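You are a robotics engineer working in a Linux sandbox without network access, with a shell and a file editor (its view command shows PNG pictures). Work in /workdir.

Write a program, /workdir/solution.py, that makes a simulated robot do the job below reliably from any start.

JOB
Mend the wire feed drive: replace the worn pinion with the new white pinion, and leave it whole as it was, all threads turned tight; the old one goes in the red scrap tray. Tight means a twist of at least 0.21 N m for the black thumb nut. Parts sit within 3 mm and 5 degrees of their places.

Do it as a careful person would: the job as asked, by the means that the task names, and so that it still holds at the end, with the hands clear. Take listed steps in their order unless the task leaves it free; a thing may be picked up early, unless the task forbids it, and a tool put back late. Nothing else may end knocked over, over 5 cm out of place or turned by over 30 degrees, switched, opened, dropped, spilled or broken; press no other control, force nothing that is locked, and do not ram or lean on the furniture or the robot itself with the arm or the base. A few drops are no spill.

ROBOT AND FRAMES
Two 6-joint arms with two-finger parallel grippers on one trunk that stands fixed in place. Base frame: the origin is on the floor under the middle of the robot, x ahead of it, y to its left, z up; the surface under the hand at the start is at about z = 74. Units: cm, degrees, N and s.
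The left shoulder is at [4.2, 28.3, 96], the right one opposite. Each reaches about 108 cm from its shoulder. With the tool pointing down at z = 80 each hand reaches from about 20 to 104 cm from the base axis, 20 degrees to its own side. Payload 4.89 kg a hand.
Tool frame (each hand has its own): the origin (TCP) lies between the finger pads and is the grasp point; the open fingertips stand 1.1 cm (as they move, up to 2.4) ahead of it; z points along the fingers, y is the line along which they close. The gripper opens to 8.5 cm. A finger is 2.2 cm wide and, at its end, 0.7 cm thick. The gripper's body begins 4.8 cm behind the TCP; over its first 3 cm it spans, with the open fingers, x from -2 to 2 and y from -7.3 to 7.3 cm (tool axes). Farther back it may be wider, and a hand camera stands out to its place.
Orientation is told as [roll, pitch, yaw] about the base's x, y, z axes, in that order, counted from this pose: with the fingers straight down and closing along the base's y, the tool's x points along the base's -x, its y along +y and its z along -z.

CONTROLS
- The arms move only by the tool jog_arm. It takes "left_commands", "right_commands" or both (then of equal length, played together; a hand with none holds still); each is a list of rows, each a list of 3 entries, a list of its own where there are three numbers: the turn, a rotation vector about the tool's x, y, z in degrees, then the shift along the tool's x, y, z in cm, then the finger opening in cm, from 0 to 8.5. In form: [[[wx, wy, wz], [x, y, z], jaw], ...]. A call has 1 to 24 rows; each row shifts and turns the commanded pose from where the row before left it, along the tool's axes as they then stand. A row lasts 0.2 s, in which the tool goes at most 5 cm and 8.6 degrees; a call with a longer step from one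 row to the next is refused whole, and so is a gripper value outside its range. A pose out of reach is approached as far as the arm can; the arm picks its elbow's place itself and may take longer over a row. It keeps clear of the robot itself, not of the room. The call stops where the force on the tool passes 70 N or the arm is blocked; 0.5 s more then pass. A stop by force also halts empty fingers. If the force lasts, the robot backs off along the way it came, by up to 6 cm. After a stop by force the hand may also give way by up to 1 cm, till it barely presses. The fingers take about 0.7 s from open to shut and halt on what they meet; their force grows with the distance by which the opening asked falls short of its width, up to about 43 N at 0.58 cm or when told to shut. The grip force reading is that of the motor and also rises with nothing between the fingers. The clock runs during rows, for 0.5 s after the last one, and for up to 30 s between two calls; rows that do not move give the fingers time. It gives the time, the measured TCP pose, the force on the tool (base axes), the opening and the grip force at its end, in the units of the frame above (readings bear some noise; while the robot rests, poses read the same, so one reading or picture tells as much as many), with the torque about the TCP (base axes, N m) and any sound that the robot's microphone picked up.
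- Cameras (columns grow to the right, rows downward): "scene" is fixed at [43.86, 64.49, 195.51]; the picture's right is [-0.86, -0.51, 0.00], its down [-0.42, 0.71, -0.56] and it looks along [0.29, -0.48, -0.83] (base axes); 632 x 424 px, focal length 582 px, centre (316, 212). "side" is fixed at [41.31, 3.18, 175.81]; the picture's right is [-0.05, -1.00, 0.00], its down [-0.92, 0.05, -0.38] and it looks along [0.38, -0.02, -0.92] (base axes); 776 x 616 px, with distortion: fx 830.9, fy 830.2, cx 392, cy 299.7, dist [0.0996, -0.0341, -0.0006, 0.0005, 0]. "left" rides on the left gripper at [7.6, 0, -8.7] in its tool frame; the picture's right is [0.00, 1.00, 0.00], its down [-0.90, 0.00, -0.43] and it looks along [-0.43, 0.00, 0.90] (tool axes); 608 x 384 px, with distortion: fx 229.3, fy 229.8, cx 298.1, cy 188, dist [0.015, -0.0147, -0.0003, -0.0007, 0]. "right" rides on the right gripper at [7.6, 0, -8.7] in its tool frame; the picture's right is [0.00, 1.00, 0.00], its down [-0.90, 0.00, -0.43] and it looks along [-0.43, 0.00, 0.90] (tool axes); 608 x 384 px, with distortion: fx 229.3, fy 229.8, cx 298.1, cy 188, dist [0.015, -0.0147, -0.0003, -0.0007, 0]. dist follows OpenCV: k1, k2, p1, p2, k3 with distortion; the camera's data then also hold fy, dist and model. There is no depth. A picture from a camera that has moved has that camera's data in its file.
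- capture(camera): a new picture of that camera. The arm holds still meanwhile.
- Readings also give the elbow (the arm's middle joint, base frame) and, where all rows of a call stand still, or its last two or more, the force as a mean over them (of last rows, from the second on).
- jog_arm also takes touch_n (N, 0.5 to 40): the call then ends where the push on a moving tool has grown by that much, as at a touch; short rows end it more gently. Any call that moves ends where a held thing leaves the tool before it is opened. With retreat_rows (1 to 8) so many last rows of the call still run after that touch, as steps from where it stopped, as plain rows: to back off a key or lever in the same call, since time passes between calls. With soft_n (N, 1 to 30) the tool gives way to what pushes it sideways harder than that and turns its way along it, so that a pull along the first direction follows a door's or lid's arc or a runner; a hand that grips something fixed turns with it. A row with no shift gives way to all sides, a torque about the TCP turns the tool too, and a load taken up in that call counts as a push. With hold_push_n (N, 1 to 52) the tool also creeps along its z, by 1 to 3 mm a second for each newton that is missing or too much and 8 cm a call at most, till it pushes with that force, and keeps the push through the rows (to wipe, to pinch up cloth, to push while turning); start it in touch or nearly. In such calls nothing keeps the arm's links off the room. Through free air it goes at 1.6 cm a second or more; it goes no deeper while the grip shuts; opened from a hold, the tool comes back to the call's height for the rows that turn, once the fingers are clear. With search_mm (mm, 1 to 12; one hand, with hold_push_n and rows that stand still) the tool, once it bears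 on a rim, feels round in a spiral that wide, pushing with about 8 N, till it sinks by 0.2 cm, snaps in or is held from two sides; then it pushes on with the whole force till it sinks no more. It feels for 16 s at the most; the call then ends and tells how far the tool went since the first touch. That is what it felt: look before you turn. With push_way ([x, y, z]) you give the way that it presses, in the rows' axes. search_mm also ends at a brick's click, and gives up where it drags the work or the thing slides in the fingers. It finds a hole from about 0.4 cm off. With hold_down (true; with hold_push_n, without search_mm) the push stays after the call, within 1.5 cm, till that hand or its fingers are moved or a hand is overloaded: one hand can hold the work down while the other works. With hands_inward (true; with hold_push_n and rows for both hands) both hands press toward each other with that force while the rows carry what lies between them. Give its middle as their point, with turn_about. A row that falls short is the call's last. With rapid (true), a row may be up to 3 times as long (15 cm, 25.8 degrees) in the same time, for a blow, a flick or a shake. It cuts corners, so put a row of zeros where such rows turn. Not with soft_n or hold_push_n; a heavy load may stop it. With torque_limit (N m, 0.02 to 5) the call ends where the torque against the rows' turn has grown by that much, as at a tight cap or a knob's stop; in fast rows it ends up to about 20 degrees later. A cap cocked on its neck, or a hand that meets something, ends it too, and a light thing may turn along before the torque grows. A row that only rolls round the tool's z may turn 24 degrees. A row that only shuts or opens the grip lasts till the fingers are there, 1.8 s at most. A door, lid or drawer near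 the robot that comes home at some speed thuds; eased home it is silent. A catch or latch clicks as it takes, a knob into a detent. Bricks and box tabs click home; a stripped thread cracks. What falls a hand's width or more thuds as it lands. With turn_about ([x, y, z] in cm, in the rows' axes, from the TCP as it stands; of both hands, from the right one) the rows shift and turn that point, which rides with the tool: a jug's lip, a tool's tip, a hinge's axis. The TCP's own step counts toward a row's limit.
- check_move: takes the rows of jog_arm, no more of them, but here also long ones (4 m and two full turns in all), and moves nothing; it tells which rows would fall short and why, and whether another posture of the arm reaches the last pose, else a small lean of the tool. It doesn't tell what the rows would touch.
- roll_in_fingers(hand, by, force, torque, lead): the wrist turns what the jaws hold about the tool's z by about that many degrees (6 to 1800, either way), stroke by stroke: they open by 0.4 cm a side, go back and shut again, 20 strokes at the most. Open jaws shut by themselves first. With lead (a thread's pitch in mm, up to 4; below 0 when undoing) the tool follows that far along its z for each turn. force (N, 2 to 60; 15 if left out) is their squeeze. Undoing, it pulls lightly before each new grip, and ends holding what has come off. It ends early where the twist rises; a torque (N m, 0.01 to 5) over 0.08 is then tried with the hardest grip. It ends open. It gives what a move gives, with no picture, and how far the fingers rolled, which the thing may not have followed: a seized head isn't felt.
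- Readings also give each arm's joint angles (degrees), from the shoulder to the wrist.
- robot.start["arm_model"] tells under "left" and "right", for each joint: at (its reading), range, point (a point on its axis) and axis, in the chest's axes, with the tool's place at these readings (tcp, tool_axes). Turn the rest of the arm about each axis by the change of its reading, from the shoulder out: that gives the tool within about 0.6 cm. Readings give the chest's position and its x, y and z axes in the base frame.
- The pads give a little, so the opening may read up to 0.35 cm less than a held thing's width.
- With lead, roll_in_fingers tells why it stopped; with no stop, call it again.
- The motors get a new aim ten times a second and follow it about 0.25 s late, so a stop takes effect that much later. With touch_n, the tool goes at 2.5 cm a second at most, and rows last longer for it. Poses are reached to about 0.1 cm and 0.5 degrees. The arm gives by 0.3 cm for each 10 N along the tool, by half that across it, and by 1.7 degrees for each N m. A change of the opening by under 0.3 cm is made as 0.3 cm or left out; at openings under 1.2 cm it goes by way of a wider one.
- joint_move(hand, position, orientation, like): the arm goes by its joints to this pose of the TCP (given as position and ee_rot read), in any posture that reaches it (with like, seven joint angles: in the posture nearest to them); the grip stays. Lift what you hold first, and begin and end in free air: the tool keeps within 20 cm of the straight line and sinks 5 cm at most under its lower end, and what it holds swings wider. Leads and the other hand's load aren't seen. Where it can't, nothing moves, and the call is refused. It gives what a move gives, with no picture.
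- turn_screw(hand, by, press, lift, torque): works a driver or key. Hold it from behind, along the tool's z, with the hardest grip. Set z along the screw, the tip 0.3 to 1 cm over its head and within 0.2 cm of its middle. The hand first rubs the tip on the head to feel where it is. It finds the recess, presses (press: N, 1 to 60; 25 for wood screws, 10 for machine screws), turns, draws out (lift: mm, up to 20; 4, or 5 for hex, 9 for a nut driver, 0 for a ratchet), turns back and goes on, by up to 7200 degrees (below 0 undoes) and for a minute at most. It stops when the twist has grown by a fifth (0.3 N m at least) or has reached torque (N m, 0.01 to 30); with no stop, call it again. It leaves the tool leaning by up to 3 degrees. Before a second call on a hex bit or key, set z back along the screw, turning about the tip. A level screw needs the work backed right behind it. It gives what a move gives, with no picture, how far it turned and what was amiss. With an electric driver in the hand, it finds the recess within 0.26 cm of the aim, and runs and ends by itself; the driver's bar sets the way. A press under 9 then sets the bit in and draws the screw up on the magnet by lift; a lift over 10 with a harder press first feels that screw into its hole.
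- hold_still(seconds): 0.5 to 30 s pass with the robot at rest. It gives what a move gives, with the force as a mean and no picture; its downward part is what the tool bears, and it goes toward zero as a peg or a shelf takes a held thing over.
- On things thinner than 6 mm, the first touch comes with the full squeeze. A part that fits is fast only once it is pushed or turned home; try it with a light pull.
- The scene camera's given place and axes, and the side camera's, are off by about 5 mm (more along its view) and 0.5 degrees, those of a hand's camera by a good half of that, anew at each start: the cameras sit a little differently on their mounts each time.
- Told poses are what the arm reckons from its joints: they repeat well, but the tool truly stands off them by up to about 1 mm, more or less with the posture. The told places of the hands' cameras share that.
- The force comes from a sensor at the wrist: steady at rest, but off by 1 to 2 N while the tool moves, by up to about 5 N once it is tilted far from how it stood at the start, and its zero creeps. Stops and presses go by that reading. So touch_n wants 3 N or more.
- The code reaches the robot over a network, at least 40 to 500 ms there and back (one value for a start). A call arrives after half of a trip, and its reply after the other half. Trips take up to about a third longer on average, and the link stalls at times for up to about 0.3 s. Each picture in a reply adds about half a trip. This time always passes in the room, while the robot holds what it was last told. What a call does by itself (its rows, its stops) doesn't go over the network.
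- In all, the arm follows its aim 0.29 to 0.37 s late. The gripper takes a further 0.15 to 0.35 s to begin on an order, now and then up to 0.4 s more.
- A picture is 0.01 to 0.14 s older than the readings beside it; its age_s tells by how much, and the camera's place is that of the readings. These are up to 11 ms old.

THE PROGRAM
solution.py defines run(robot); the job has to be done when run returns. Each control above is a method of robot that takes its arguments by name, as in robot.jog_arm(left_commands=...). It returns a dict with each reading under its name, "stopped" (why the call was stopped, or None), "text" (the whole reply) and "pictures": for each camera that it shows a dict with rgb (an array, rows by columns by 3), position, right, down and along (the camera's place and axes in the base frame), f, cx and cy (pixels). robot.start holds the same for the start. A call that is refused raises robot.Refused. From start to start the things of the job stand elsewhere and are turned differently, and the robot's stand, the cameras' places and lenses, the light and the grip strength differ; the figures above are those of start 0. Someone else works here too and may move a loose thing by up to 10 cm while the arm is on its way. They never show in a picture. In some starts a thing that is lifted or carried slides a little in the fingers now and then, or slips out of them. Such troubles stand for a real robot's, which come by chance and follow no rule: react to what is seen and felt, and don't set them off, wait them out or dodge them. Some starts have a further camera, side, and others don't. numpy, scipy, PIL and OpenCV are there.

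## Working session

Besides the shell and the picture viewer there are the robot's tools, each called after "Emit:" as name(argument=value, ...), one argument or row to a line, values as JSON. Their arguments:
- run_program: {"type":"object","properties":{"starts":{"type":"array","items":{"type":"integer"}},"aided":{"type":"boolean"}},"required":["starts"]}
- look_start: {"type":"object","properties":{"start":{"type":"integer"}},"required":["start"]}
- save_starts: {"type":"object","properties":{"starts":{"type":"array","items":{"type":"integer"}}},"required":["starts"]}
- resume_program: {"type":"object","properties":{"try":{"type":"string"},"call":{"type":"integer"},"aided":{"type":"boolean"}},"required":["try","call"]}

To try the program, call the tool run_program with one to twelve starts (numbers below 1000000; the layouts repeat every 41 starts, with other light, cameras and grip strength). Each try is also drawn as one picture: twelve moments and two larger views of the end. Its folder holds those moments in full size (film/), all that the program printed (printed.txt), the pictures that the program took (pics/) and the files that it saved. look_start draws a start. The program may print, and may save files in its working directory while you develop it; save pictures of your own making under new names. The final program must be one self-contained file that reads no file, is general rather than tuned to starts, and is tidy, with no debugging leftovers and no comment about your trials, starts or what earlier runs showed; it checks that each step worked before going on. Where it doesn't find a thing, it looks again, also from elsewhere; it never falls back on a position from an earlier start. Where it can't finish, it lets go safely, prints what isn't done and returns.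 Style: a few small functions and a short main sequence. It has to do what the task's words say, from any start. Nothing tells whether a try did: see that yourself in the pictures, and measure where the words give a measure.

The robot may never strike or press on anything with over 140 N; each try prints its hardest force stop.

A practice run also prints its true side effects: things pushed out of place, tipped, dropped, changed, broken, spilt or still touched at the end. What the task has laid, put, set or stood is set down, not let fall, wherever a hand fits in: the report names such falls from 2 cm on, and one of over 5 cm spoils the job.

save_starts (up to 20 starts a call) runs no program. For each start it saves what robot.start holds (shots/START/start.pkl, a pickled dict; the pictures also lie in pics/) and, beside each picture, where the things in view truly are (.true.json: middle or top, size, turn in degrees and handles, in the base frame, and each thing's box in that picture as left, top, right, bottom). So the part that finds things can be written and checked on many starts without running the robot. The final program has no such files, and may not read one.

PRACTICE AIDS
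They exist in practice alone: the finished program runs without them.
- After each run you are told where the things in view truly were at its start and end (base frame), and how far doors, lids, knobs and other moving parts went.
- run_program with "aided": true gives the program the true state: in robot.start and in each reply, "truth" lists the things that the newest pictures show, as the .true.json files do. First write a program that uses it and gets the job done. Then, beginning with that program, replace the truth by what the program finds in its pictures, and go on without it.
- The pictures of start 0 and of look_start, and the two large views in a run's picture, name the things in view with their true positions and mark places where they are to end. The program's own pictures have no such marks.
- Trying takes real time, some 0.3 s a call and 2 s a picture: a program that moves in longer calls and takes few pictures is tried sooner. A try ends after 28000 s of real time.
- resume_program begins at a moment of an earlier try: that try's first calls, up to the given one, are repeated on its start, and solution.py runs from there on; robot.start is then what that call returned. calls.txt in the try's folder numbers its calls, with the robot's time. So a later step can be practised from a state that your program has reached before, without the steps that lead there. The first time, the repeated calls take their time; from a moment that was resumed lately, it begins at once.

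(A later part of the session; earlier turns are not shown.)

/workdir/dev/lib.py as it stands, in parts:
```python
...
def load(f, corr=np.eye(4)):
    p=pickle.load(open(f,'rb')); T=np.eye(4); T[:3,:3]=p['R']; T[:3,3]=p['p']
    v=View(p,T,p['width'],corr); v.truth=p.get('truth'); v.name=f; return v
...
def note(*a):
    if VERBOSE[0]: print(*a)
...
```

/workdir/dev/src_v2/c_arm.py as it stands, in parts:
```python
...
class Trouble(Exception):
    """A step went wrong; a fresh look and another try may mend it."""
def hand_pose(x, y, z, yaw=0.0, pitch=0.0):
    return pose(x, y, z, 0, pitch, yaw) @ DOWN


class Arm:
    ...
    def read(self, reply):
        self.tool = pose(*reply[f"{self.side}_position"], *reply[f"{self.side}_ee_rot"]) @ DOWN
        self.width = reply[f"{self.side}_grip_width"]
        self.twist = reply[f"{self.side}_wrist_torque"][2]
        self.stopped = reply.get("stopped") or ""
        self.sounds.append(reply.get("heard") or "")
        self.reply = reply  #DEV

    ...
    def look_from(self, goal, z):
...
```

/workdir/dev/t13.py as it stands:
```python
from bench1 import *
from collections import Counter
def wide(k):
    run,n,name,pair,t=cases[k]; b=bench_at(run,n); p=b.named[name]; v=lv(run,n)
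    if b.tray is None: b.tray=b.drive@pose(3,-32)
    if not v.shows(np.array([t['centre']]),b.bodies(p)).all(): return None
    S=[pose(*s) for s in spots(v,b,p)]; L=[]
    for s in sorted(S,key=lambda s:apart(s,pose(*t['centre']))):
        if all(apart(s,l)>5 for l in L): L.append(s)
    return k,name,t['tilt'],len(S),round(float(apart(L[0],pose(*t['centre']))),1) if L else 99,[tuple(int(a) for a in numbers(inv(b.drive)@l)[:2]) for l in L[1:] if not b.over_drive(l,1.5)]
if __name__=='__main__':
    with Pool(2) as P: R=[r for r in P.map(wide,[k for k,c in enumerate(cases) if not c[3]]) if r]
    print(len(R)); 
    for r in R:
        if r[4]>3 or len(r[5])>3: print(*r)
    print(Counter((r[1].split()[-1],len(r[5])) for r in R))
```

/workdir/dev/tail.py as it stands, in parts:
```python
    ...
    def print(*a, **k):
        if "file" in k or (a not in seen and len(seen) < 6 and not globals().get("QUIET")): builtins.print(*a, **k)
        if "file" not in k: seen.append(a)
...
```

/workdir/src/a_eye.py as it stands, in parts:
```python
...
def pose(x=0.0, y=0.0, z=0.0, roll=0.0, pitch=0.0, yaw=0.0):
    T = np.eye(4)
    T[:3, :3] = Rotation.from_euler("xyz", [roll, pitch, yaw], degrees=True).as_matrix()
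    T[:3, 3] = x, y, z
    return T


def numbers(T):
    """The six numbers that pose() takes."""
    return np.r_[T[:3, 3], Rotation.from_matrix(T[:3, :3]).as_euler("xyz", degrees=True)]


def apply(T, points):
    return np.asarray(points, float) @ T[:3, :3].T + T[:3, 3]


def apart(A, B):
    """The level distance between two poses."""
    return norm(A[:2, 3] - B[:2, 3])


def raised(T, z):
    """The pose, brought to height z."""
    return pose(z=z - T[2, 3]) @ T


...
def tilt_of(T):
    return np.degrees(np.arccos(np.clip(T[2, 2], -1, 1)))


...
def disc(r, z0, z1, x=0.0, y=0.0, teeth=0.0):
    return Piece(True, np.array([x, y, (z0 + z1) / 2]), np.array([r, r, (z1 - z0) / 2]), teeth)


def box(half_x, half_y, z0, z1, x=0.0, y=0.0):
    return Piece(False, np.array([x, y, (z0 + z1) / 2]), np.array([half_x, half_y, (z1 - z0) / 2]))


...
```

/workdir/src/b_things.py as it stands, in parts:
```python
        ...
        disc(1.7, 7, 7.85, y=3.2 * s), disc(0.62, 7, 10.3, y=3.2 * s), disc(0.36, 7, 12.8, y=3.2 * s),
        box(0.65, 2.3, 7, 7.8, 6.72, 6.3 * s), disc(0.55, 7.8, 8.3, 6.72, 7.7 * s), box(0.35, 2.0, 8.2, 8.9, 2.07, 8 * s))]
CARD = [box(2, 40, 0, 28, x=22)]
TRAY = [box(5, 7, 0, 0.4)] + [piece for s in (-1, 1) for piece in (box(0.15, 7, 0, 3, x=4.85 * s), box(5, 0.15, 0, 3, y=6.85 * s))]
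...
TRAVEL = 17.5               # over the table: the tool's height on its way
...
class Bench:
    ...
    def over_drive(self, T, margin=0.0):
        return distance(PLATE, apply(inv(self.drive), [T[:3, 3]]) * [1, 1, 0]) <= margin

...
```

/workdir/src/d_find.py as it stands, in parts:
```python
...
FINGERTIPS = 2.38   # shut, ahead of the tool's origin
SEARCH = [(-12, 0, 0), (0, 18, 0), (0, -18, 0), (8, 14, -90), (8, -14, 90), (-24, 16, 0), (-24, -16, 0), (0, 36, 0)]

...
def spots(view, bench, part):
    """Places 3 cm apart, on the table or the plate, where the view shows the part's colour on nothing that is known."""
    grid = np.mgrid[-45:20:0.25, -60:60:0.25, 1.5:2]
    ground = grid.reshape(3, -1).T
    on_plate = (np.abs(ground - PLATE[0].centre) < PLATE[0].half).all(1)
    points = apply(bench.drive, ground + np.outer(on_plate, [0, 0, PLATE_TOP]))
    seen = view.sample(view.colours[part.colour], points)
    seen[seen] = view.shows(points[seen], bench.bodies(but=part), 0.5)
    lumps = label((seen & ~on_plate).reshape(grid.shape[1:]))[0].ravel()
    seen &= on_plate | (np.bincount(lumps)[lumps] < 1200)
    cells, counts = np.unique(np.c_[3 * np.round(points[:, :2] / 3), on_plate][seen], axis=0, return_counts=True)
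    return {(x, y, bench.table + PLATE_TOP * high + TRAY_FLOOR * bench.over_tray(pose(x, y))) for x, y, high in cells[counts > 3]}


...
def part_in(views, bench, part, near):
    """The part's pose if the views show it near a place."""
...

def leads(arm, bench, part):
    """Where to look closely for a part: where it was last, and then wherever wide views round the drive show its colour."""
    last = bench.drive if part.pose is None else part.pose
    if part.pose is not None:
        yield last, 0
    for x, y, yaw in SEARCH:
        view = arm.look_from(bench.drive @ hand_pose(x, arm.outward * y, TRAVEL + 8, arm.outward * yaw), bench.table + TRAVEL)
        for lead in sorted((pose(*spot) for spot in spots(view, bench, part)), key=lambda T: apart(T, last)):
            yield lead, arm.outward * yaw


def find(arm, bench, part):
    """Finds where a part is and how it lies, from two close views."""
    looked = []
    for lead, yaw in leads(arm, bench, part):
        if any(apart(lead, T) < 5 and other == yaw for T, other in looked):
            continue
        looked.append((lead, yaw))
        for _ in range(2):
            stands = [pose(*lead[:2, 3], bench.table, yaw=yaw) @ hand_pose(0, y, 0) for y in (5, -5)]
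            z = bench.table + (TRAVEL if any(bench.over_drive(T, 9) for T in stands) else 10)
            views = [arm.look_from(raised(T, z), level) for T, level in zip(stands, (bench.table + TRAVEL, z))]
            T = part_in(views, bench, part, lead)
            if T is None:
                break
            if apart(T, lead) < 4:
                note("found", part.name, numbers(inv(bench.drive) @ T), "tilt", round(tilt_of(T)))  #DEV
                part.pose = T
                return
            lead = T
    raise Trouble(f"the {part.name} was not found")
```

View /workdir/v/a.png

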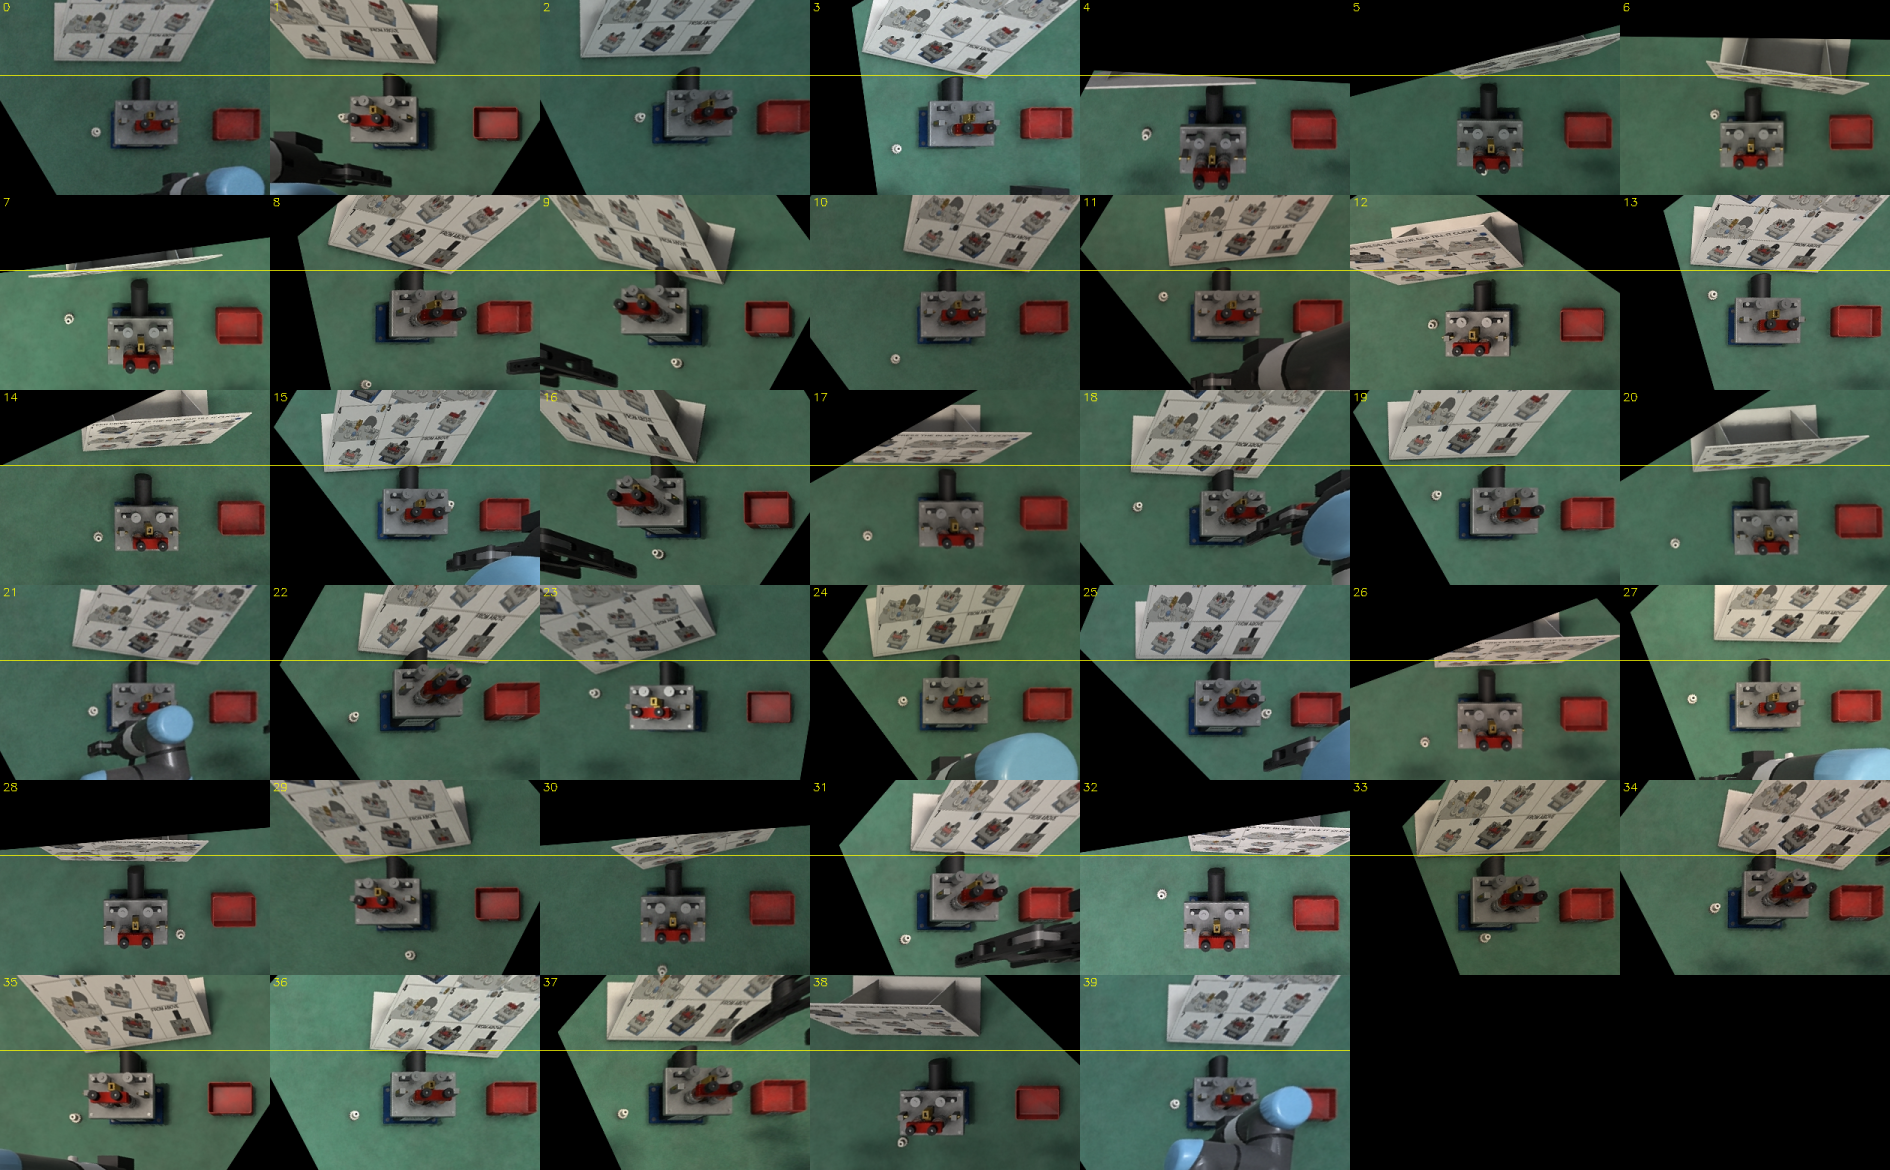

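```bash
cd /workdir; python - <<'EOF'
s=open('src/b_things.py').read()
s=s.replace("box(0.65, 2.3, 7, 7.8, 6.72, 6.3 * s), disc(0.55, 7.8, 8.3, 6.72, 7.7 * s), box(0.35, 2.0, 8.2, 8.9, 2.07, 8 * s))]","box(0.6, 2.0, 7, 7.7, 6.72, 5.9 * s), disc(0.55, 7.7, 8.2, 6.72, 7.2 * s), box(0.3, 1.85, 8.1, 8.7, 2.07, 7.95 * s))]")
s=s.replace("CARD = [box(2, 40, 0, 28, x=22)]","CARD = [box(5, 40, 0, 6, x=20), box(5, 40, 6, 28, x=22)]     # somewhere in here stands the instruction card")
open('src/b_things.py','w').write(s)
s=open('src/d_find.py').read()
s=s.replace("np.mgrid[-45:20:0.25, -60:60:0.25, 1.5:2]","np.mgrid[-45:15:0.25, -60:60:0.25, 1:2]").replace("cells[counts > 3]","cells[counts > 7]")
s=s.replace("SEARCH = [(-12, 0, 0), (0, 18, 0), (0, -18, 0), (8, 14, -90), (8, -14, 90), (-24, 16, 0), (-24, -16, 0), (0, 36, 0)]","SEARCH = [(-12, 0), (2, 17), (2, -17), (-24, 16), (-24, -16), (-10, 36), (-10, -34), (8, 0)]")
old=s[s.index('def leads('):]
new='''def leads(arm, bench, part):
    """Where to look closely for a part: where it was last, and then wherever wide views round the drive show its colour."""
    last = bench.drive if part.pose is None else part.pose
    if part.pose is not None:
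        yield last
    for x, y in SEARCH:
        view = arm.look_from(bench.drive @ hand_pose(x, arm.outward * y, TRAVEL + 8), bench.table + TRAVEL)
        yield from sorted((pose(*spot) for spot in spots(view, bench, part)), key=lambda T: apart(T, last))


def close_views(arm, bench, T):
    x, y, _ = apply(inv(bench.drive), T[:3, 3])
    stands = [bench.drive @ hand_pose(min(x, 8), y + side, 0) for side in (5, -5)]
    z = bench.table + (TRAVEL if any(bench.over_drive(T, 9) for T in stands) else 10)
    return [arm.look_from(raised(T, z), level) for T, level in zip(stands, (bench.table + TRAVEL, z))]


def find(arm, bench, part):
    """Finds where a part is and how it lies, from two close views."""
    looked = []
    for lead in leads(arm, bench, part):
        if all(apart(lead, T) > 5 for T in looked):
            looked.append(lead)
            T = part_in(close_views(arm, bench, lead), bench, part, lead)
            if T is not None and apart(T, lead) > 4:
                T = part_in(close_views(arm, bench, T), bench, part, T)
            if T is not None:
                note("found", part.name, numbers(inv(bench.drive) @ T), "tilt", round(tilt_of(T)))  #DEV
                part.pose = T
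                return
    raise Trouble(f"the {part.name} was not found")

'''
s=s.replace(old,new)
open('src/d_find.py','w').write(s)
EOF
cd dev; python t13.py | grep -v "^\(1[4-9].\|2[0-6].\) " | cut -c1-150; time python bench1.py 'pair'; cp last.pkl pairs.pkl
```

```text
133
4 bearing bar 0 16 3.2 [(0, -27), (0, -33), (5, -36)]
10 wire guide 0 0 99 []
26 bearing bar 0 13 5.8 [(2, -27), (2, -33), (2, -39)]
41 white pinion 0 31 4.7 [(2, -24)]
59 bearing bar 0 15 4.1 [(0, -28), (0, -34), (6, -34)]
65 wire guide 0 0 99 []
83 bearing bar 0 20 4.2 [(0, -26), (0, -32), (5, -35), (0, -38)]
105 bearing bar 0 10 5.1 [(2, -27), (2, -33)]
111 wire guide 0 0 99 []
341 bearing bar 0 13 1.2 [(-28, 0), (1, -28), (1, -34), (7, -37)]
344 bearing bar 180 20 0.5 [(-7, -1), (1, -28), (7, -28), (1, -34), (7, -34)]
349 bearing bar 0 14 5.8 [(2, -27), (2, -33), (2, -39)]
355 wire guide 0 0 99 []
385 right feed roller 0 46 1.4 [(-13, -3), (0, -24), (-3, -30), (-3, -36)]
Counter({('guide', 0): 32, ('cap', 0): 27, ('pinion', 0): 16, ('nut', 2): 11, ('pinion', 2): 7, ('bar', 3): 5, ('nut', 3): 5, ('roller', 3): 5, ('roll
13 42 26 cap pair t 0 ok | R s54/53 f0.78 u24 c0.96-0.03 t0 e0.12 | W s47/69 f0.60 u21 c0.97-0.03 t180 e0.12
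18 42 40 worn pinion pair t 0 WRONG | R s59/133 f0.53 u20 c0.93-0.06 t0 e0.30 | W s86/112 f0.74 u29 c0.99-0.10 t2 e0.50
35 43 26 cap pair t 0 ok | R s56/52 f0.81 u25 c0.95-0.02 t0 e0.10 | W s50/68 f0.64 u22 c0.95-0.02 t180 e0.11
40 43 40 worn pinion pair t 0 WRONG | R s48/131 f0.54 u16 c0.91-0.21 t0 e0.24 | W s106/139 f0.73 u36 c0.97-0.06 t1 e1.01
92 45 26 cap pair t 0 ok | R s50/55 f0.72 u23 c0.98-0.03 t0 e0.16 | W s45/71 f0.58 u19 c0.98-0.03 t180 e0.15
114 17 26 cap pair t 0 ok | R s51/53 f0.73 u24 c0.97-0.02 t0 e0.11 | W s44/69 f0.55 u20 c0.97-0.02 t180 e0.11
171 28 26 cap pair t 0 ok | R s55/53 f0.78 u25 c0.96-0.01 t0 e0.11 | W s49/69 f0.62 u21 c0.96-0.01 t180 e0.11
194 28 101 cap pair t 0 ok | R s58/53 f0.81 u26 c0.94-0.01 t0 e0.08 | W s52/69 f0.65 u23 c0.94-0.01 t180 e0.08
209 28 207 right feed roller pair t 90 ok | R s153/200 f0.74 u65 c0.66-0.00 t90 e0.16 | W s138/238 f0.61 u62 c0.69-0.00 t90 e5.75
213 28 353 white pinion pair t 0 WRONG | R - | W s17/78 f0.50 u13 c0.80-0.63 t114 e11.33
242 28 410 cap pair t 0 ok | R s58/54 f0.81 u26 c0.95-0.01 t0 e0.14 | W s54/70 f0.65 u23 c0.95-0.02 t180 e0.14
263 28 507 white pinion pair t 0 none | R - | W s-16/45 f0.35 u-9 c0.86-0.87 t0 e85.76
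278 3 26 cap pair t 0 ok | R s53/53 f0.74 u26 c0.95-0.02 t0 e0.13 | W s46/69 f0.57 u22 c0.95-0.02 t180 e0.13
302 3 78 cap pair t 0 ok | R s47/53 f0.70 u21 c0.96-0.02 t0 e0.13 | W s41/69 f0.55 u18 c0.96-0.02 t180 e0.14
316 3 114 right feed roller pair t 0 none | R - | W -
334 3 168 cap pair t 0 ok | R s56/53 f0.79 u27 c0.93-0.02 t0 e0.16 | W s50/69 f0.62 u23 c0.93-0.03 t180 e0.16
358 9 26 cap pair t 0 ok | R s44/52 f0.68 u20 c0.96-0.03 t0 e0.09 | W s38/68 f0.53 u17 c0.96-0.03 t180 e0.10
376 9 74 cap pair t 0 ok | R s45/52 f0.70 u20 c0.97-0.03 t0 e0.10 | W s39/68 f0.54 u17 c0.97-0.03 t180 e0.10
388 9 96 right feed roller pair t 0 none | R - | W -
398 9 401 cap pair t 0 ok | R s56/52 f0.82 u24 c0.96-0.01 t0 e0.13 | W s50/68 f0.63 u21 c0.96-0.01 t180 e0.13
403 9 417 left feed roller pair t 0 ok | R s168/173 f0.78 u83 c0.81-0.11 t0 e0.12 | W s166/175 f0.72 u87 c0.83-0.05 t5 e0.48
Counter({('ok', True): 206, ('WRONG', True): 3, ('none', True): 3}) time mean 3.2 max 17.0
real	5m47.164s
user	11m16.877s
sys	0m1.190s
```

```bash
cd /workdir/dev; grep -h "calibrate" ../runs/013_start4[2-5]/log.txt | cut -c1-170; python - <<'EOF'
from t8 import *
cases=pickle.load(open('/workdir/dev/cases.pkl','rb')); R={r[0]:r for r in pickle.load(open('/workdir/dev/pairs.pkl','rb'))}
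for k in (18,40,75,97,403,213):
    print(cases[k][4]); 
    for r in R[k][-1][:3]: print('  ',np.round(r[2:6],2),numbers(r[6]))
EOF
```

```text
  19.4 calibrate [71.99 -5.09 74.    0.    0.    0.21] [-0.14  0.19 -0.1  -0.39  0.21  0.01] 0.7901486493857514 3573
  26.4 calibrate [71.99 -5.09 74.02  0.    0.    0.21] [-0.14  0.2  -0.12 -0.39  0.21  0.01] 0.7901007241243946 3573
 450.9 calibrate [ 50.3  -18.92  74.03   0.     0.     0.  ] [ 0.02 -0.07 -0.15  0.09 -0.03  0.02] 0.5636630866974852 436
  22.1 calibrate [81.93 15.04 74.    0.    0.   -0.19] [ 0.15 -0.03 -0.59  0.02  0.22  0.04] 0.8103228976101409 3583
  30.2 calibrate [81.93 15.04 73.92  0.    0.   -0.19] [ 0.15 -0.07 -0.52  0.02  0.22  0.04] 0.8101296698689971 3582
 478.3 calibrate [59.6  -4.92 73.94  0.    0.    0.  ] [-0.03  0.2  -0.47 -0.12 -0.03  0.1 ] 0.5699944441301642 437
  20.4 calibrate [77.05  4.99 74.    0.    0.   -0.08] [-0.25 -0.25  0.28  0.16 -0.11 -0.24] 0.7504750214256485 3505
  27.7 calibrate [77.05  4.99 74.07  0.    0.   -0.07] [-0.26 -0.23  0.21  0.16 -0.1  -0.24] 0.7505781337721313 3506
 508.1 calibrate [55.21 -8.95 74.07  0.    0.   -0.  ] [ 0.24  0.01 -0.03  0.01  0.14  0.11] 0.5430051941330528 436
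  20.8 calibrate [71.85 -0.05 74.    0.    0.    0.25] [ 0.06 -0.02  0.34  0.08  0.24 -0.35] 0.7225122722207252 3520
  28.5 calibrate [71.85 -0.05 73.97  0.    0.    0.25] [ 0.06 -0.04  0.36  0.08  0.24 -0.35] 0.7224200168124713 3520
 473.4 calibrate [ 57.98 -10.25  73.95   0.1   -0.1    0.29] [-0.08 -0.07  0.05  0.05 -0.07  0.03] 0.6637534835591605 436
{'name': 'worn pinion', 'centre': [75.5, -37.1, 75.3], 'size': [3.0, 3.0, 1.9], 'yaw': -90.0, 'tilt': 0, 'foot_top_z': [74.4, 76.3]}
   [86.17  0.74 29.35  0.99] [ 75.774 -36.788  74.022   1.971  -0.873   0.002]
   [58.57  0.53 19.98  0.93] [ 75.594 -36.819  74.401   0.      0.      0.   ]
   [20.41  0.46  3.98  0.79] [  75.257  -37.193   76.15  -179.571   -3.551 -179.988]
{'name': 'worn pinion', 'centre': [84.7, -17.5, 75.3], 'size': [3.0, 3.0, 1.9], 'yaw': -90.0, 'tilt': 0, 'foot_top_z': [74.4, 76.3]}
   [105.98   0.73  36.01   0.97] [ 84.211 -17.527  75.221   1.151  -0.951   0.005]
   [48.07  0.54 15.74  0.91] [ 84.525 -17.342  74.325   0.      0.      0.   ]
   [44.32  0.54 10.82  0.96] [  84.307  -17.424   76.425 -175.898  -15.243  179.995]
{'name': 'worn pinion', 'centre': [80.0, -27.3, 75.3], 'size': [3.0, 3.0, 1.9], 'yaw': -90.0, 'tilt': 0, 'foot_top_z': [74.4, 76.3]}
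   [87.8   0.63 33.98  0.97] [ 80.082 -27.354  74.464   0.      0.      0.   ]
   [80.32  0.65 30.17  0.99] [ 80.123 -27.333  74.418   0.936  -0.924  -0.002]
   [31.1   0.42 13.01  0.9 ] [ 80.148 -27.382  76.277 179.429 -28.93  179.998]
{'name': 'worn pinion', 'centre': [74.9, -32.3, 75.3], 'size': [3.0, 3.0, 1.9], 'yaw': -90.0, 'tilt': 0, 'foot_top_z': [74.4, 76.3]}
   [87.49  0.72 31.43  0.98] [ 74.995 -32.234  74.16    0.656  -1.698  -0.012]
   [83.34  0.63 30.32  0.95] [ 74.86  -32.242  74.353   0.      0.      0.   ]
   [23.57  0.44  5.22  0.83] [  74.851  -32.397   76.359 -179.295  -28.565 -179.994]
{'name': 'steel feed roller', 'centre': [75.2, -1.6, 75.2], 'size': [4.0, 3.8, 2.4], 'yaw': -168.0, 'tilt': 0, 'foot_top_z': [74.0, 76.4]}
   [168.01   0.78  83.03   0.81] [75.167 -1.502 74.047  0.     0.     0.   ]
   [166.     0.72  87.21   0.83] [75.222 -1.508 74.454  1.404 -5.084 -0.028]
   [86.61  0.56 41.55  0.75] [  75.724   -1.319   75.345   20.153   43.415 -133.741]
{'name': 'white pinion', 'centre': [81.4, 0.2, 74.9], 'size': [3.0, 3.0, 1.9], 'yaw': -83.0, 'tilt': 0, 'foot_top_z': [74.0, 75.9]}
   [16.62  0.5  13.09  0.8 ] [ 82.232   8.788  82.688 179.985  65.841   0.165]
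   [-21.11   0.29  -6.44   0.76] [85.064  5.955 82.512 90.322 90.     0.   ]
   [-25.47   0.32  -7.49   0.87] [  81.82     8.327   83.946  165.771  -32.013 -176.717]
```

```bash
cd /workdir; grep -h "check" runs/015_start9/log.txt | cut -c1-900; grep -h "did not get\|fell short\|falls short" runs/015_start*/log.txt | grep -v '      \.' | cut -c1-140 | awk '{$1="";print}' | sort | uniq -c | sort -rn | head -20; grep -h "short" runs/015_start*/log.txt | head -3 | cut -c1-250
```

```text
  31.9 check {'stopped': None, 'text': 'every row is in reach', 'every row is in reach': '', 'truth': [{'name': 'white pinion', 'centre': [71.1, -1.4, 74.9], 'size': [3.0, 3.0, 1.9], 'yaw': 168.0, 'tilt': 0, 'foot_top_z': [74.0, 75.9]}, {'name': 'brass wire guide', 'centre': [84.8, 0.0, 83.1], 'size': [1.8, 3.5, 2.3], 'yaw': -90.0, 'tilt': 0, 'foot_top_z': [82.0, 84.3]}, {'name': 'red bearing bar', 'centre': [82.0, 0.0, 84.9], 'size': [10.4, 3.0, 1.0], 'yaw': -90.0, 'tilt': 0, 'foot_top_z': [84.4, 85.4]}, {'name': 'steel feed roller', 'centre': [82.0, 3.2, 83.1], 'size': [4.0, 3.8, 2.4], 'yaw': -90.0, 'tilt': 0, 'foot_top_z': [81.9, 84.3]}, {'name': 'steel feed roller', 'centre': [82.0, -3.2, 83.1], 'size': [4.0, 3.8, 2.4], 'yaw': -90.0, 'tilt': 0, 'foot_top_z': [81.9, 84.3]}, {'name': 'black thumb nut', 'centre': [82.0, 3.2, 86.2], 'size': [2.8, 2.7, 1.6], 'yaw': -90.0, 'tilt': 0, 'foot
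  31.9 check {'stopped': None, 'text': 'left hand would fall short: row 2 (row 2: the arm would meet the other arm; short by 28.4 cm and 0.0 degrees; no clear posture reaches the last pose from here)', 'left hand would fall short': 'row 2 (row 2: the arm would meet the other arm; short by 28.4 cm and 0.0 degrees; no clear posture reaches the last pose from here)', 'truth': [{'name': 'white pinion', 'centre': [71.1, -1.4, 74.9], 'size': [3.0, 3.0, 1.9], 'yaw': 168.0, 'tilt': 0, 'foot_top_z': [74.0, 75.9]}, {'name': 'brass wire guide', 'centre': [84.8, 0.0, 83.1], 'size': [1.8, 3.5, 2.3], 'yaw': -90.0, 'tilt': 0, 'foot_top_z': [82.0, 84.3]}, {'name': 'red bearing bar', 'centre': [82.0, 0.0, 84.9], 'size': [10.4, 3.0, 1.0], 'yaw': -90.0, 'tilt': 0, 'foot_top_z': [84.4, 85.4]}, {'name': 'steel feed roller', 'centre': [82.0, 3.2, 83.1], 'size': [4.0, 3.8, 2.4], 'yaw': -90.0, 'tilt': 0, 'foot_
      1  TROUBLE the left hand did not get to [37. 32. 79.] [-29.25 21.15 17.85 0.2 -29. -18.08]
      1  TROUBLE the left hand did not get to [37. 32. 79.] [-29.17 21.03 17.74 0.2 -28.6 -18.28]
      1  TROUBLE the left hand did not get to [37. 32. 79.] [-29.12 21.18 17.68 -0.2 -28.8 -18.38]
      1  TROUBLE the left hand did not get to [ 66. -26. 79.] [-16.23 -26.77 9.47 -0.6 -16.4 48.39]
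      1  TROUBLE the left hand did not get to [ 66. -26. 79.] [-16.21 -26.79 9.41 -0.7 -16.3 48.49]
      1  TROUBLE the left hand did not get to [ 66. -26. 79.] [-16.18 -26.76 9.45 -0.6 -16.2 48.59]
      1  TROUBLE the left hand did not get to [ 66. -26. 79.] [-16.17 -26.83 9.45 -1. -16.4 48.69]
      1  TROUBLE the left hand did not get to [ 66. -26. 79.] [-16.16 -26.81 9.6 -0.8 -16.6 48.39]
      1  TROUBLE the left hand did not get to [ 66. -26. 79.] [-16.15 -26.82 9.55 -0.8 -16.4 48.59]
      1  TROUBLE the left hand did not get to [ 66. -26. 79.] [-16.15 -26.8 9.49 -0.8 -16.1 48.59]
      1  TROUBLE the left hand did not get to [ 66. -26. 79.] [-16.15 -26.18 8.65 -0.6 -17.5 51.99]
      1  TROUBLE the left hand did not get to [ 66. -26. 79.] [-16.14 -26.74 9.45 -0.7 -16.3 48.39]
      1  TROUBLE the left hand did not get to [ 66. -26. 79.] [-16.13 -26.76 9.47 -0.7 -16.2 48.59]
      1  TROUBLE the left hand did not get to [ 66. -26. 79.] [-16.13 -26.43 8.85 -0.5 -17.1 49.99]
      1  TROUBLE the left hand did not get to [ 66. -26. 79.] [-16.12 -26.79 9.39 -0.6 -16.3 48.29]
      1  TROUBLE the left hand did not get to [ 66. -26. 79.] [-16.12 -26.75 9.56 -0.8 -16.6 48.39]
      1  TROUBLE the left hand did not get to [ 66. -26. 79.] [-16.11 -26.7 9.46 -0.6 -16.4 48.59]
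      1  TROUBLE the left hand did not get to [ 66. -26. 79.] [-16.05 -26.8 9.51 -0.9 -16. 48.79]
      1  TROUBLE the left hand did not get to [ 53. -25. 79.] [-27.36 -22.04 18.25 0.1 -27.3 80.59]
      1  TROUBLE the left hand did not get to [ 53. -25. 79.] [-27.32 -22.09 18.02 -0.3 -26.8 81.09]
  33.2 check {'stopped': None, 'text': 'left hand would fall short: row 2 (row 2: the arm would meet the other arm; short by 23.9 cm and 0.0 degrees; no clear posture reaches the last pose from here)', 'left hand would fall short': 'row 2 (row 2: the
  29.3 check {'stopped': None, 'text': 'left hand would fall short: row 2 (row 2: joint 3 at its end (1 is at the shoulder); short by 13.8 cm and 0.0 degrees; no clear posture reaches the last pose from here)', 'left hand would fall short': 'row 2 (r
  31.9 check {'stopped': None, 'text': 'left hand would fall short: row 2 (row 2: the arm would meet the other arm; short by 28.4 cm and 0.0 degrees; no clear posture reaches the last pose from here)', 'left hand would fall short': 'row 2 (row 2: the
```

```bash
cd /workdir; python - <<'EOF'
import pickle,numpy as np
s=pickle.load(open('shots/0/start.pkl','rb'))
print(s.keys()); print(s['arm_model'])
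for k in (0,1,2,3,4,5,9,23):
    s=pickle.load(open(f'shots/{k}/start.pkl','rb')); print(k,s['left_position'],s['right_position'],s['chest position'],s['left_joint angles'])
EOF
```

```text
dict_keys(['stopped', 'text', 'time', 'left_position', 'left_ee_rot', 'left_force', 'left_wrist_torque', 'left_grip_width', 'left_grasp_force', 'left_joint angles', 'left_elbow', 'right_position', 'right_ee_rot', 'right_force', 'right_wrist_torque', 'right_grip_width', 'right_grasp_force', 'right_joint angles', 'right_elbow', 'chest position', 'chest axes', 'pictures', 'arm_model'])
{'left': {'at': [7.37, -2.18, 0.0, 98.6, 96.49, 90.01, 7.34], 'range': [[-170.0, 170.0], [-95.0, 112.0], [0.0, 0.0], [2.0, 164.0], [-66.0, 273.0], [-170.0, 170.0], [-175.0, 175.0]], 'point': [[6.0, 42.0, 0.0], [4.23, 28.31, 0.0], [4.23, 28.31, 0.0], [4.31, 41.51, 42.47], [42.94, 36.52, 38.08], [41.31, 23.92, 38.08], [51.24, 22.64, 28.09]], 'axis': [[0.0, 0.0, -1.0], [0.1283, 0.9917, 0.0], [0.0, 0.0, 0.0], [0.1283, 0.9917, 0.0], [-0.1283, -0.9917, 0.0], [0.9917, -0.1283, 0.0011], [-0.0011, 0.0, 1.0]], 'slides': [False, False, False, False, False, False, False], 'tcp': [51.26, 22.64, 13.89], 'tool_axes': [[-1.0, 0.0005, -0.0011], [0.0005, 1.0, 0.0], [0.0011, 0.0, -1.0]]}, 'right': {'at': [5.74, 12.67, 0.0, 89.57, 102.15, 90.04, 5.66], 'range': [[-170.0, 170.0], [-95.0, 112.0], [0.0, 0.0], [2.0, 164.0], [-66.0, 273.0], [-170.0, 170.0], [-175.0, 175.0]], 'point': [[6.0, -42.0, 0.0], [4.62, -28.27, 0.0], [4.62, -28.27, 0.0], [15.21, -40.37, 41.46], [53.32, -36.54, 33.15], [52.05, -23.9, 33.15], [61.99, -22.91, 23.14]], 'axis': [[0.0, 0.0, 1.0], [-0.1001, 0.995, 0.0], [0.0, 0.0, 0.0], [-0.1001, 0.995, 0.0], [0.1001, -0.995, 0.0], [-0.995, -0.1001, 0.0016], [-0.0015, -0.0009, -1.0]], 'slides': [False, False, False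, False, False, False, False], 'tcp': [61.96, -22.92, 8.93], 'tool_axes': [[-1.0, -0.0015, 0.0015], [-0.0015, 1.0, -0.0009], [-0.0015, -0.0009, -1.0]]}}
0 [51.26, 22.64, 109.88] [61.97, -22.94, 104.93] [-0.0, 0.01, 96.01] [7.4, -2.2, 0.0, 98.6, 96.5, 90.0, 7.3]
1 [54.44, 13.37, 105.67] [50.96, -23.3, 106.87] [0.01, -0.01, 95.99] [16.8, 8.5, 0.0, 93.4, 101.9, 90.0, 16.8]
2 [50.62, 24.07, 109.37] [53.02, -17.9, 111.58] [-0.02, -0.01, 96.0] [5.7, -3.7, 0.0, 100.8, 97.1, 89.9, 5.7]
3 [59.25, 31.73, 113.61] [61.06, -19.38, 111.53] [-0.01, -0.01, 96.01] [-3.4, 4.5, 0.0, 86.3, 90.8, 90.0, -3.5]
4 [59.44, 28.39, 111.19] [62.23, -34.58, 108.43] [0.0, 0.0, 95.99] [0.2, 6.0, 0.0, 88.2, 94.1, 89.9, 0.3]
5 [53.21, 17.67, 115.68] [63.89, -30.95, 104.69] [0.0, -0.0, 95.99] [12.6, 2.9, 0.0, 85.0, 88.0, 89.9, 12.6]
9 [54.07, 14.82, 105.78] [50.79, -23.62, 113.83] [0.0, -0.0, 95.99] [15.4, 7.0, 0.0, 95.1, 102.1, 90.0, 15.4]
23 [67.38, 29.27, 107.59] [56.28, -24.61, 107.09] [-0.0, 0.01, 95.97] [-0.6, 16.9, 0.0, 80.3, 97.2, 90.0, -0.6]
```

```bash
cd /workdir; grep -n -i "force\|blocked" runs/015_start*/log.txt | grep -v "push on" | cut -c1-220 | head; n=$(grep -n -i "force\|blocked" runs/015_start28/log.txt | head -1 | cut -d: -f1); sed -n "$((n-12)),$((n+3))p" runs/015_start28/log.txt | cut -c1-200
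```

```text
runs/015_start17/log.txt:17:  31.3       . l [67.09 10.03 87.81 -0.1   0.   89.8 ] w 0.0 F [-0.6, -0.4, 1.5] T 0.02 {'touch_n': 4} stopped in row 9 (left hand): the force on the tool changed  
runs/015_start17/log.txt:53: 111.7       . l [ 67.08   6.63  88.77  -0.5    0.4  135.3 ] w 2.81 F [1.2, -4.0, -0.3] T 0.0 {'touch_n': 6} stopped in row 3 (left hand): the force on the tool changed  
runs/015_start17/log.txt:63: 135.0       . l [47.06 13.96 76.65  0.1   0.1   0.1 ] w 2.68 F [-0.1, -0.3, 1.1] T 0.03 {'touch_n': 4} stopped in row 13 (left hand): the force on the tool changed 
runs/015_start17/log.txt:107: 218.6       . l [ 67.09  13.11  88.72   0.     0.1  135.2 ] w 2.76 F [-0.4, -0.2, -0.1] T 0.0 {'touch_n': 6} stopped in row 3 (left hand): the force on the tool changed  
runs/015_start17/log.txt:117: 241.8       . l [47.08 21.95 76.67  0.   -0.2   0.2 ] w 2.73 F [-0.1, -0.9, 1.2] T 0.01 {'touch_n': 4} stopped in row 12 (left hand): the force on the tool changed 
runs/015_start17/log.txt:139: 274.0       . l [39.08 13.95 76.58 -0.4   0.3  89.7 ] w 2.99 F [0.4, 0.0, 0.1] T 0.01 {'touch_n': 4} stopped in row 11 (left hand): the force on the tool changed 
runs/015_start17/log.txt:159: 310.7       . l [53.13  8.06 77.98  0.1   0.2  89.9 ] w 2.29 F [0.1, -0.7, 0.3] T 0.0 {'touch_n': 4} stopped in row 13 (left hand): the force on the tool changed 
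runs/015_start17/log.txt:181: 347.1       . l [45.06  2.02 77.93 -0.3  -0.1  89.6 ] w 2.29 F [0.7, -0.6, 0.2] T 0.02 {'touch_n': 4} stopped in row 13 (left hand): the force on the tool changed 
runs/015_start17/log.txt:203: 383.9       . l [39.11 25.96 77.11  0.1   0.2   0.  ] w 1.79 F [0.9, 0.0, -0.4] T 0.01 {'touch_n': 4} stopped in row 13 (left hand): the force on the tool changed 
runs/015_start17/log.txt:224: 418.2       . l [53.09  0.01 76.56  0.2   0.1  90.  ] w 1.87 F [0.2, -0.5, 0.5] T 0.03 {'touch_n': 4} stopped in row 13 (left hand): the force on the tool changed 
   5.1 drive_in [(647, array([87.01, 15.1 , 74.3 ,  0.  ,  0.  ,  0.33])), (418, array([  86.47,   15.07,   74.59,    0.  ,    0.  , -179.19]))]
   9.9       . l [  86.97   17.64   92.07   -0.2     0.2  -134.6 ] w 8.53 F [-0.1, -0.1, 0.1] T 0.01   
   9.9 view 2
  13.5       . l [ 87.01  12.58  91.97  -0.1    0.   -45.1 ] w 8.53 F [0.2, 0.3, 0.0] T 0.01   
  13.5 view 3
  17.1       . l [86.99 17.6  92.01 -0.2   0.   45.1 ] w 8.53 F [0.2, -0.2, -0.1] T 0.02   
  17.1 view 4
  20.4       . l [ 87.    12.62  92.    -0.1   -0.2  129.8 ] w 8.53 F [-0.1, 0.2, 0.1] T 0.0   
  20.4 view 5
  20.4 calibrate [87.02 15.08 74.    0.    0.    0.09] [-0.26 -0.28  0.    0.08  0.25  0.1 ] 0.8142111400242086 3528
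  22.8       . l [ 87.01  12.63  92.    -0.1   -0.2  129.8 ] w 0.0 F [-0.3, 0.3, 0.0] T -0.01   
  25.1       . l [87.01 15.15 89.83  0.    0.2  90.4 ] w 0.0 F [0.2, 0.2, 0.2] T 0.0   
  27.5       . l [87.04 15.13 87.82  0.    0.2  90.4 ] w 0.0 F [0.3, -0.2, 0.9] T 0.01 {'touch_n': 4} stopped in row 9 (left hand): the force on the tool changed  
  27.5 calibrate [87.02 15.08 74.04  0.    0.    0.09] [-0.26 -0.26 -0.03  0.07  0.25  0.11] 0.8146666357509202 3528
  29.1       . l [87.05 15.12 91.52  0.    0.2  90.4 ] w 0.0 F [0.3, -0.4, -0.2] T 0.0   
  29.1 check {'stopped': None, 'text': 'every row is in reach', 'every row is in reach': '', 'truth': [{'name': 'white pinion', 'centre': [81.4, 0.2, 74.9], 'size': [3.0, 3.0, 1.9], 'yaw': -83.0, 'til
```

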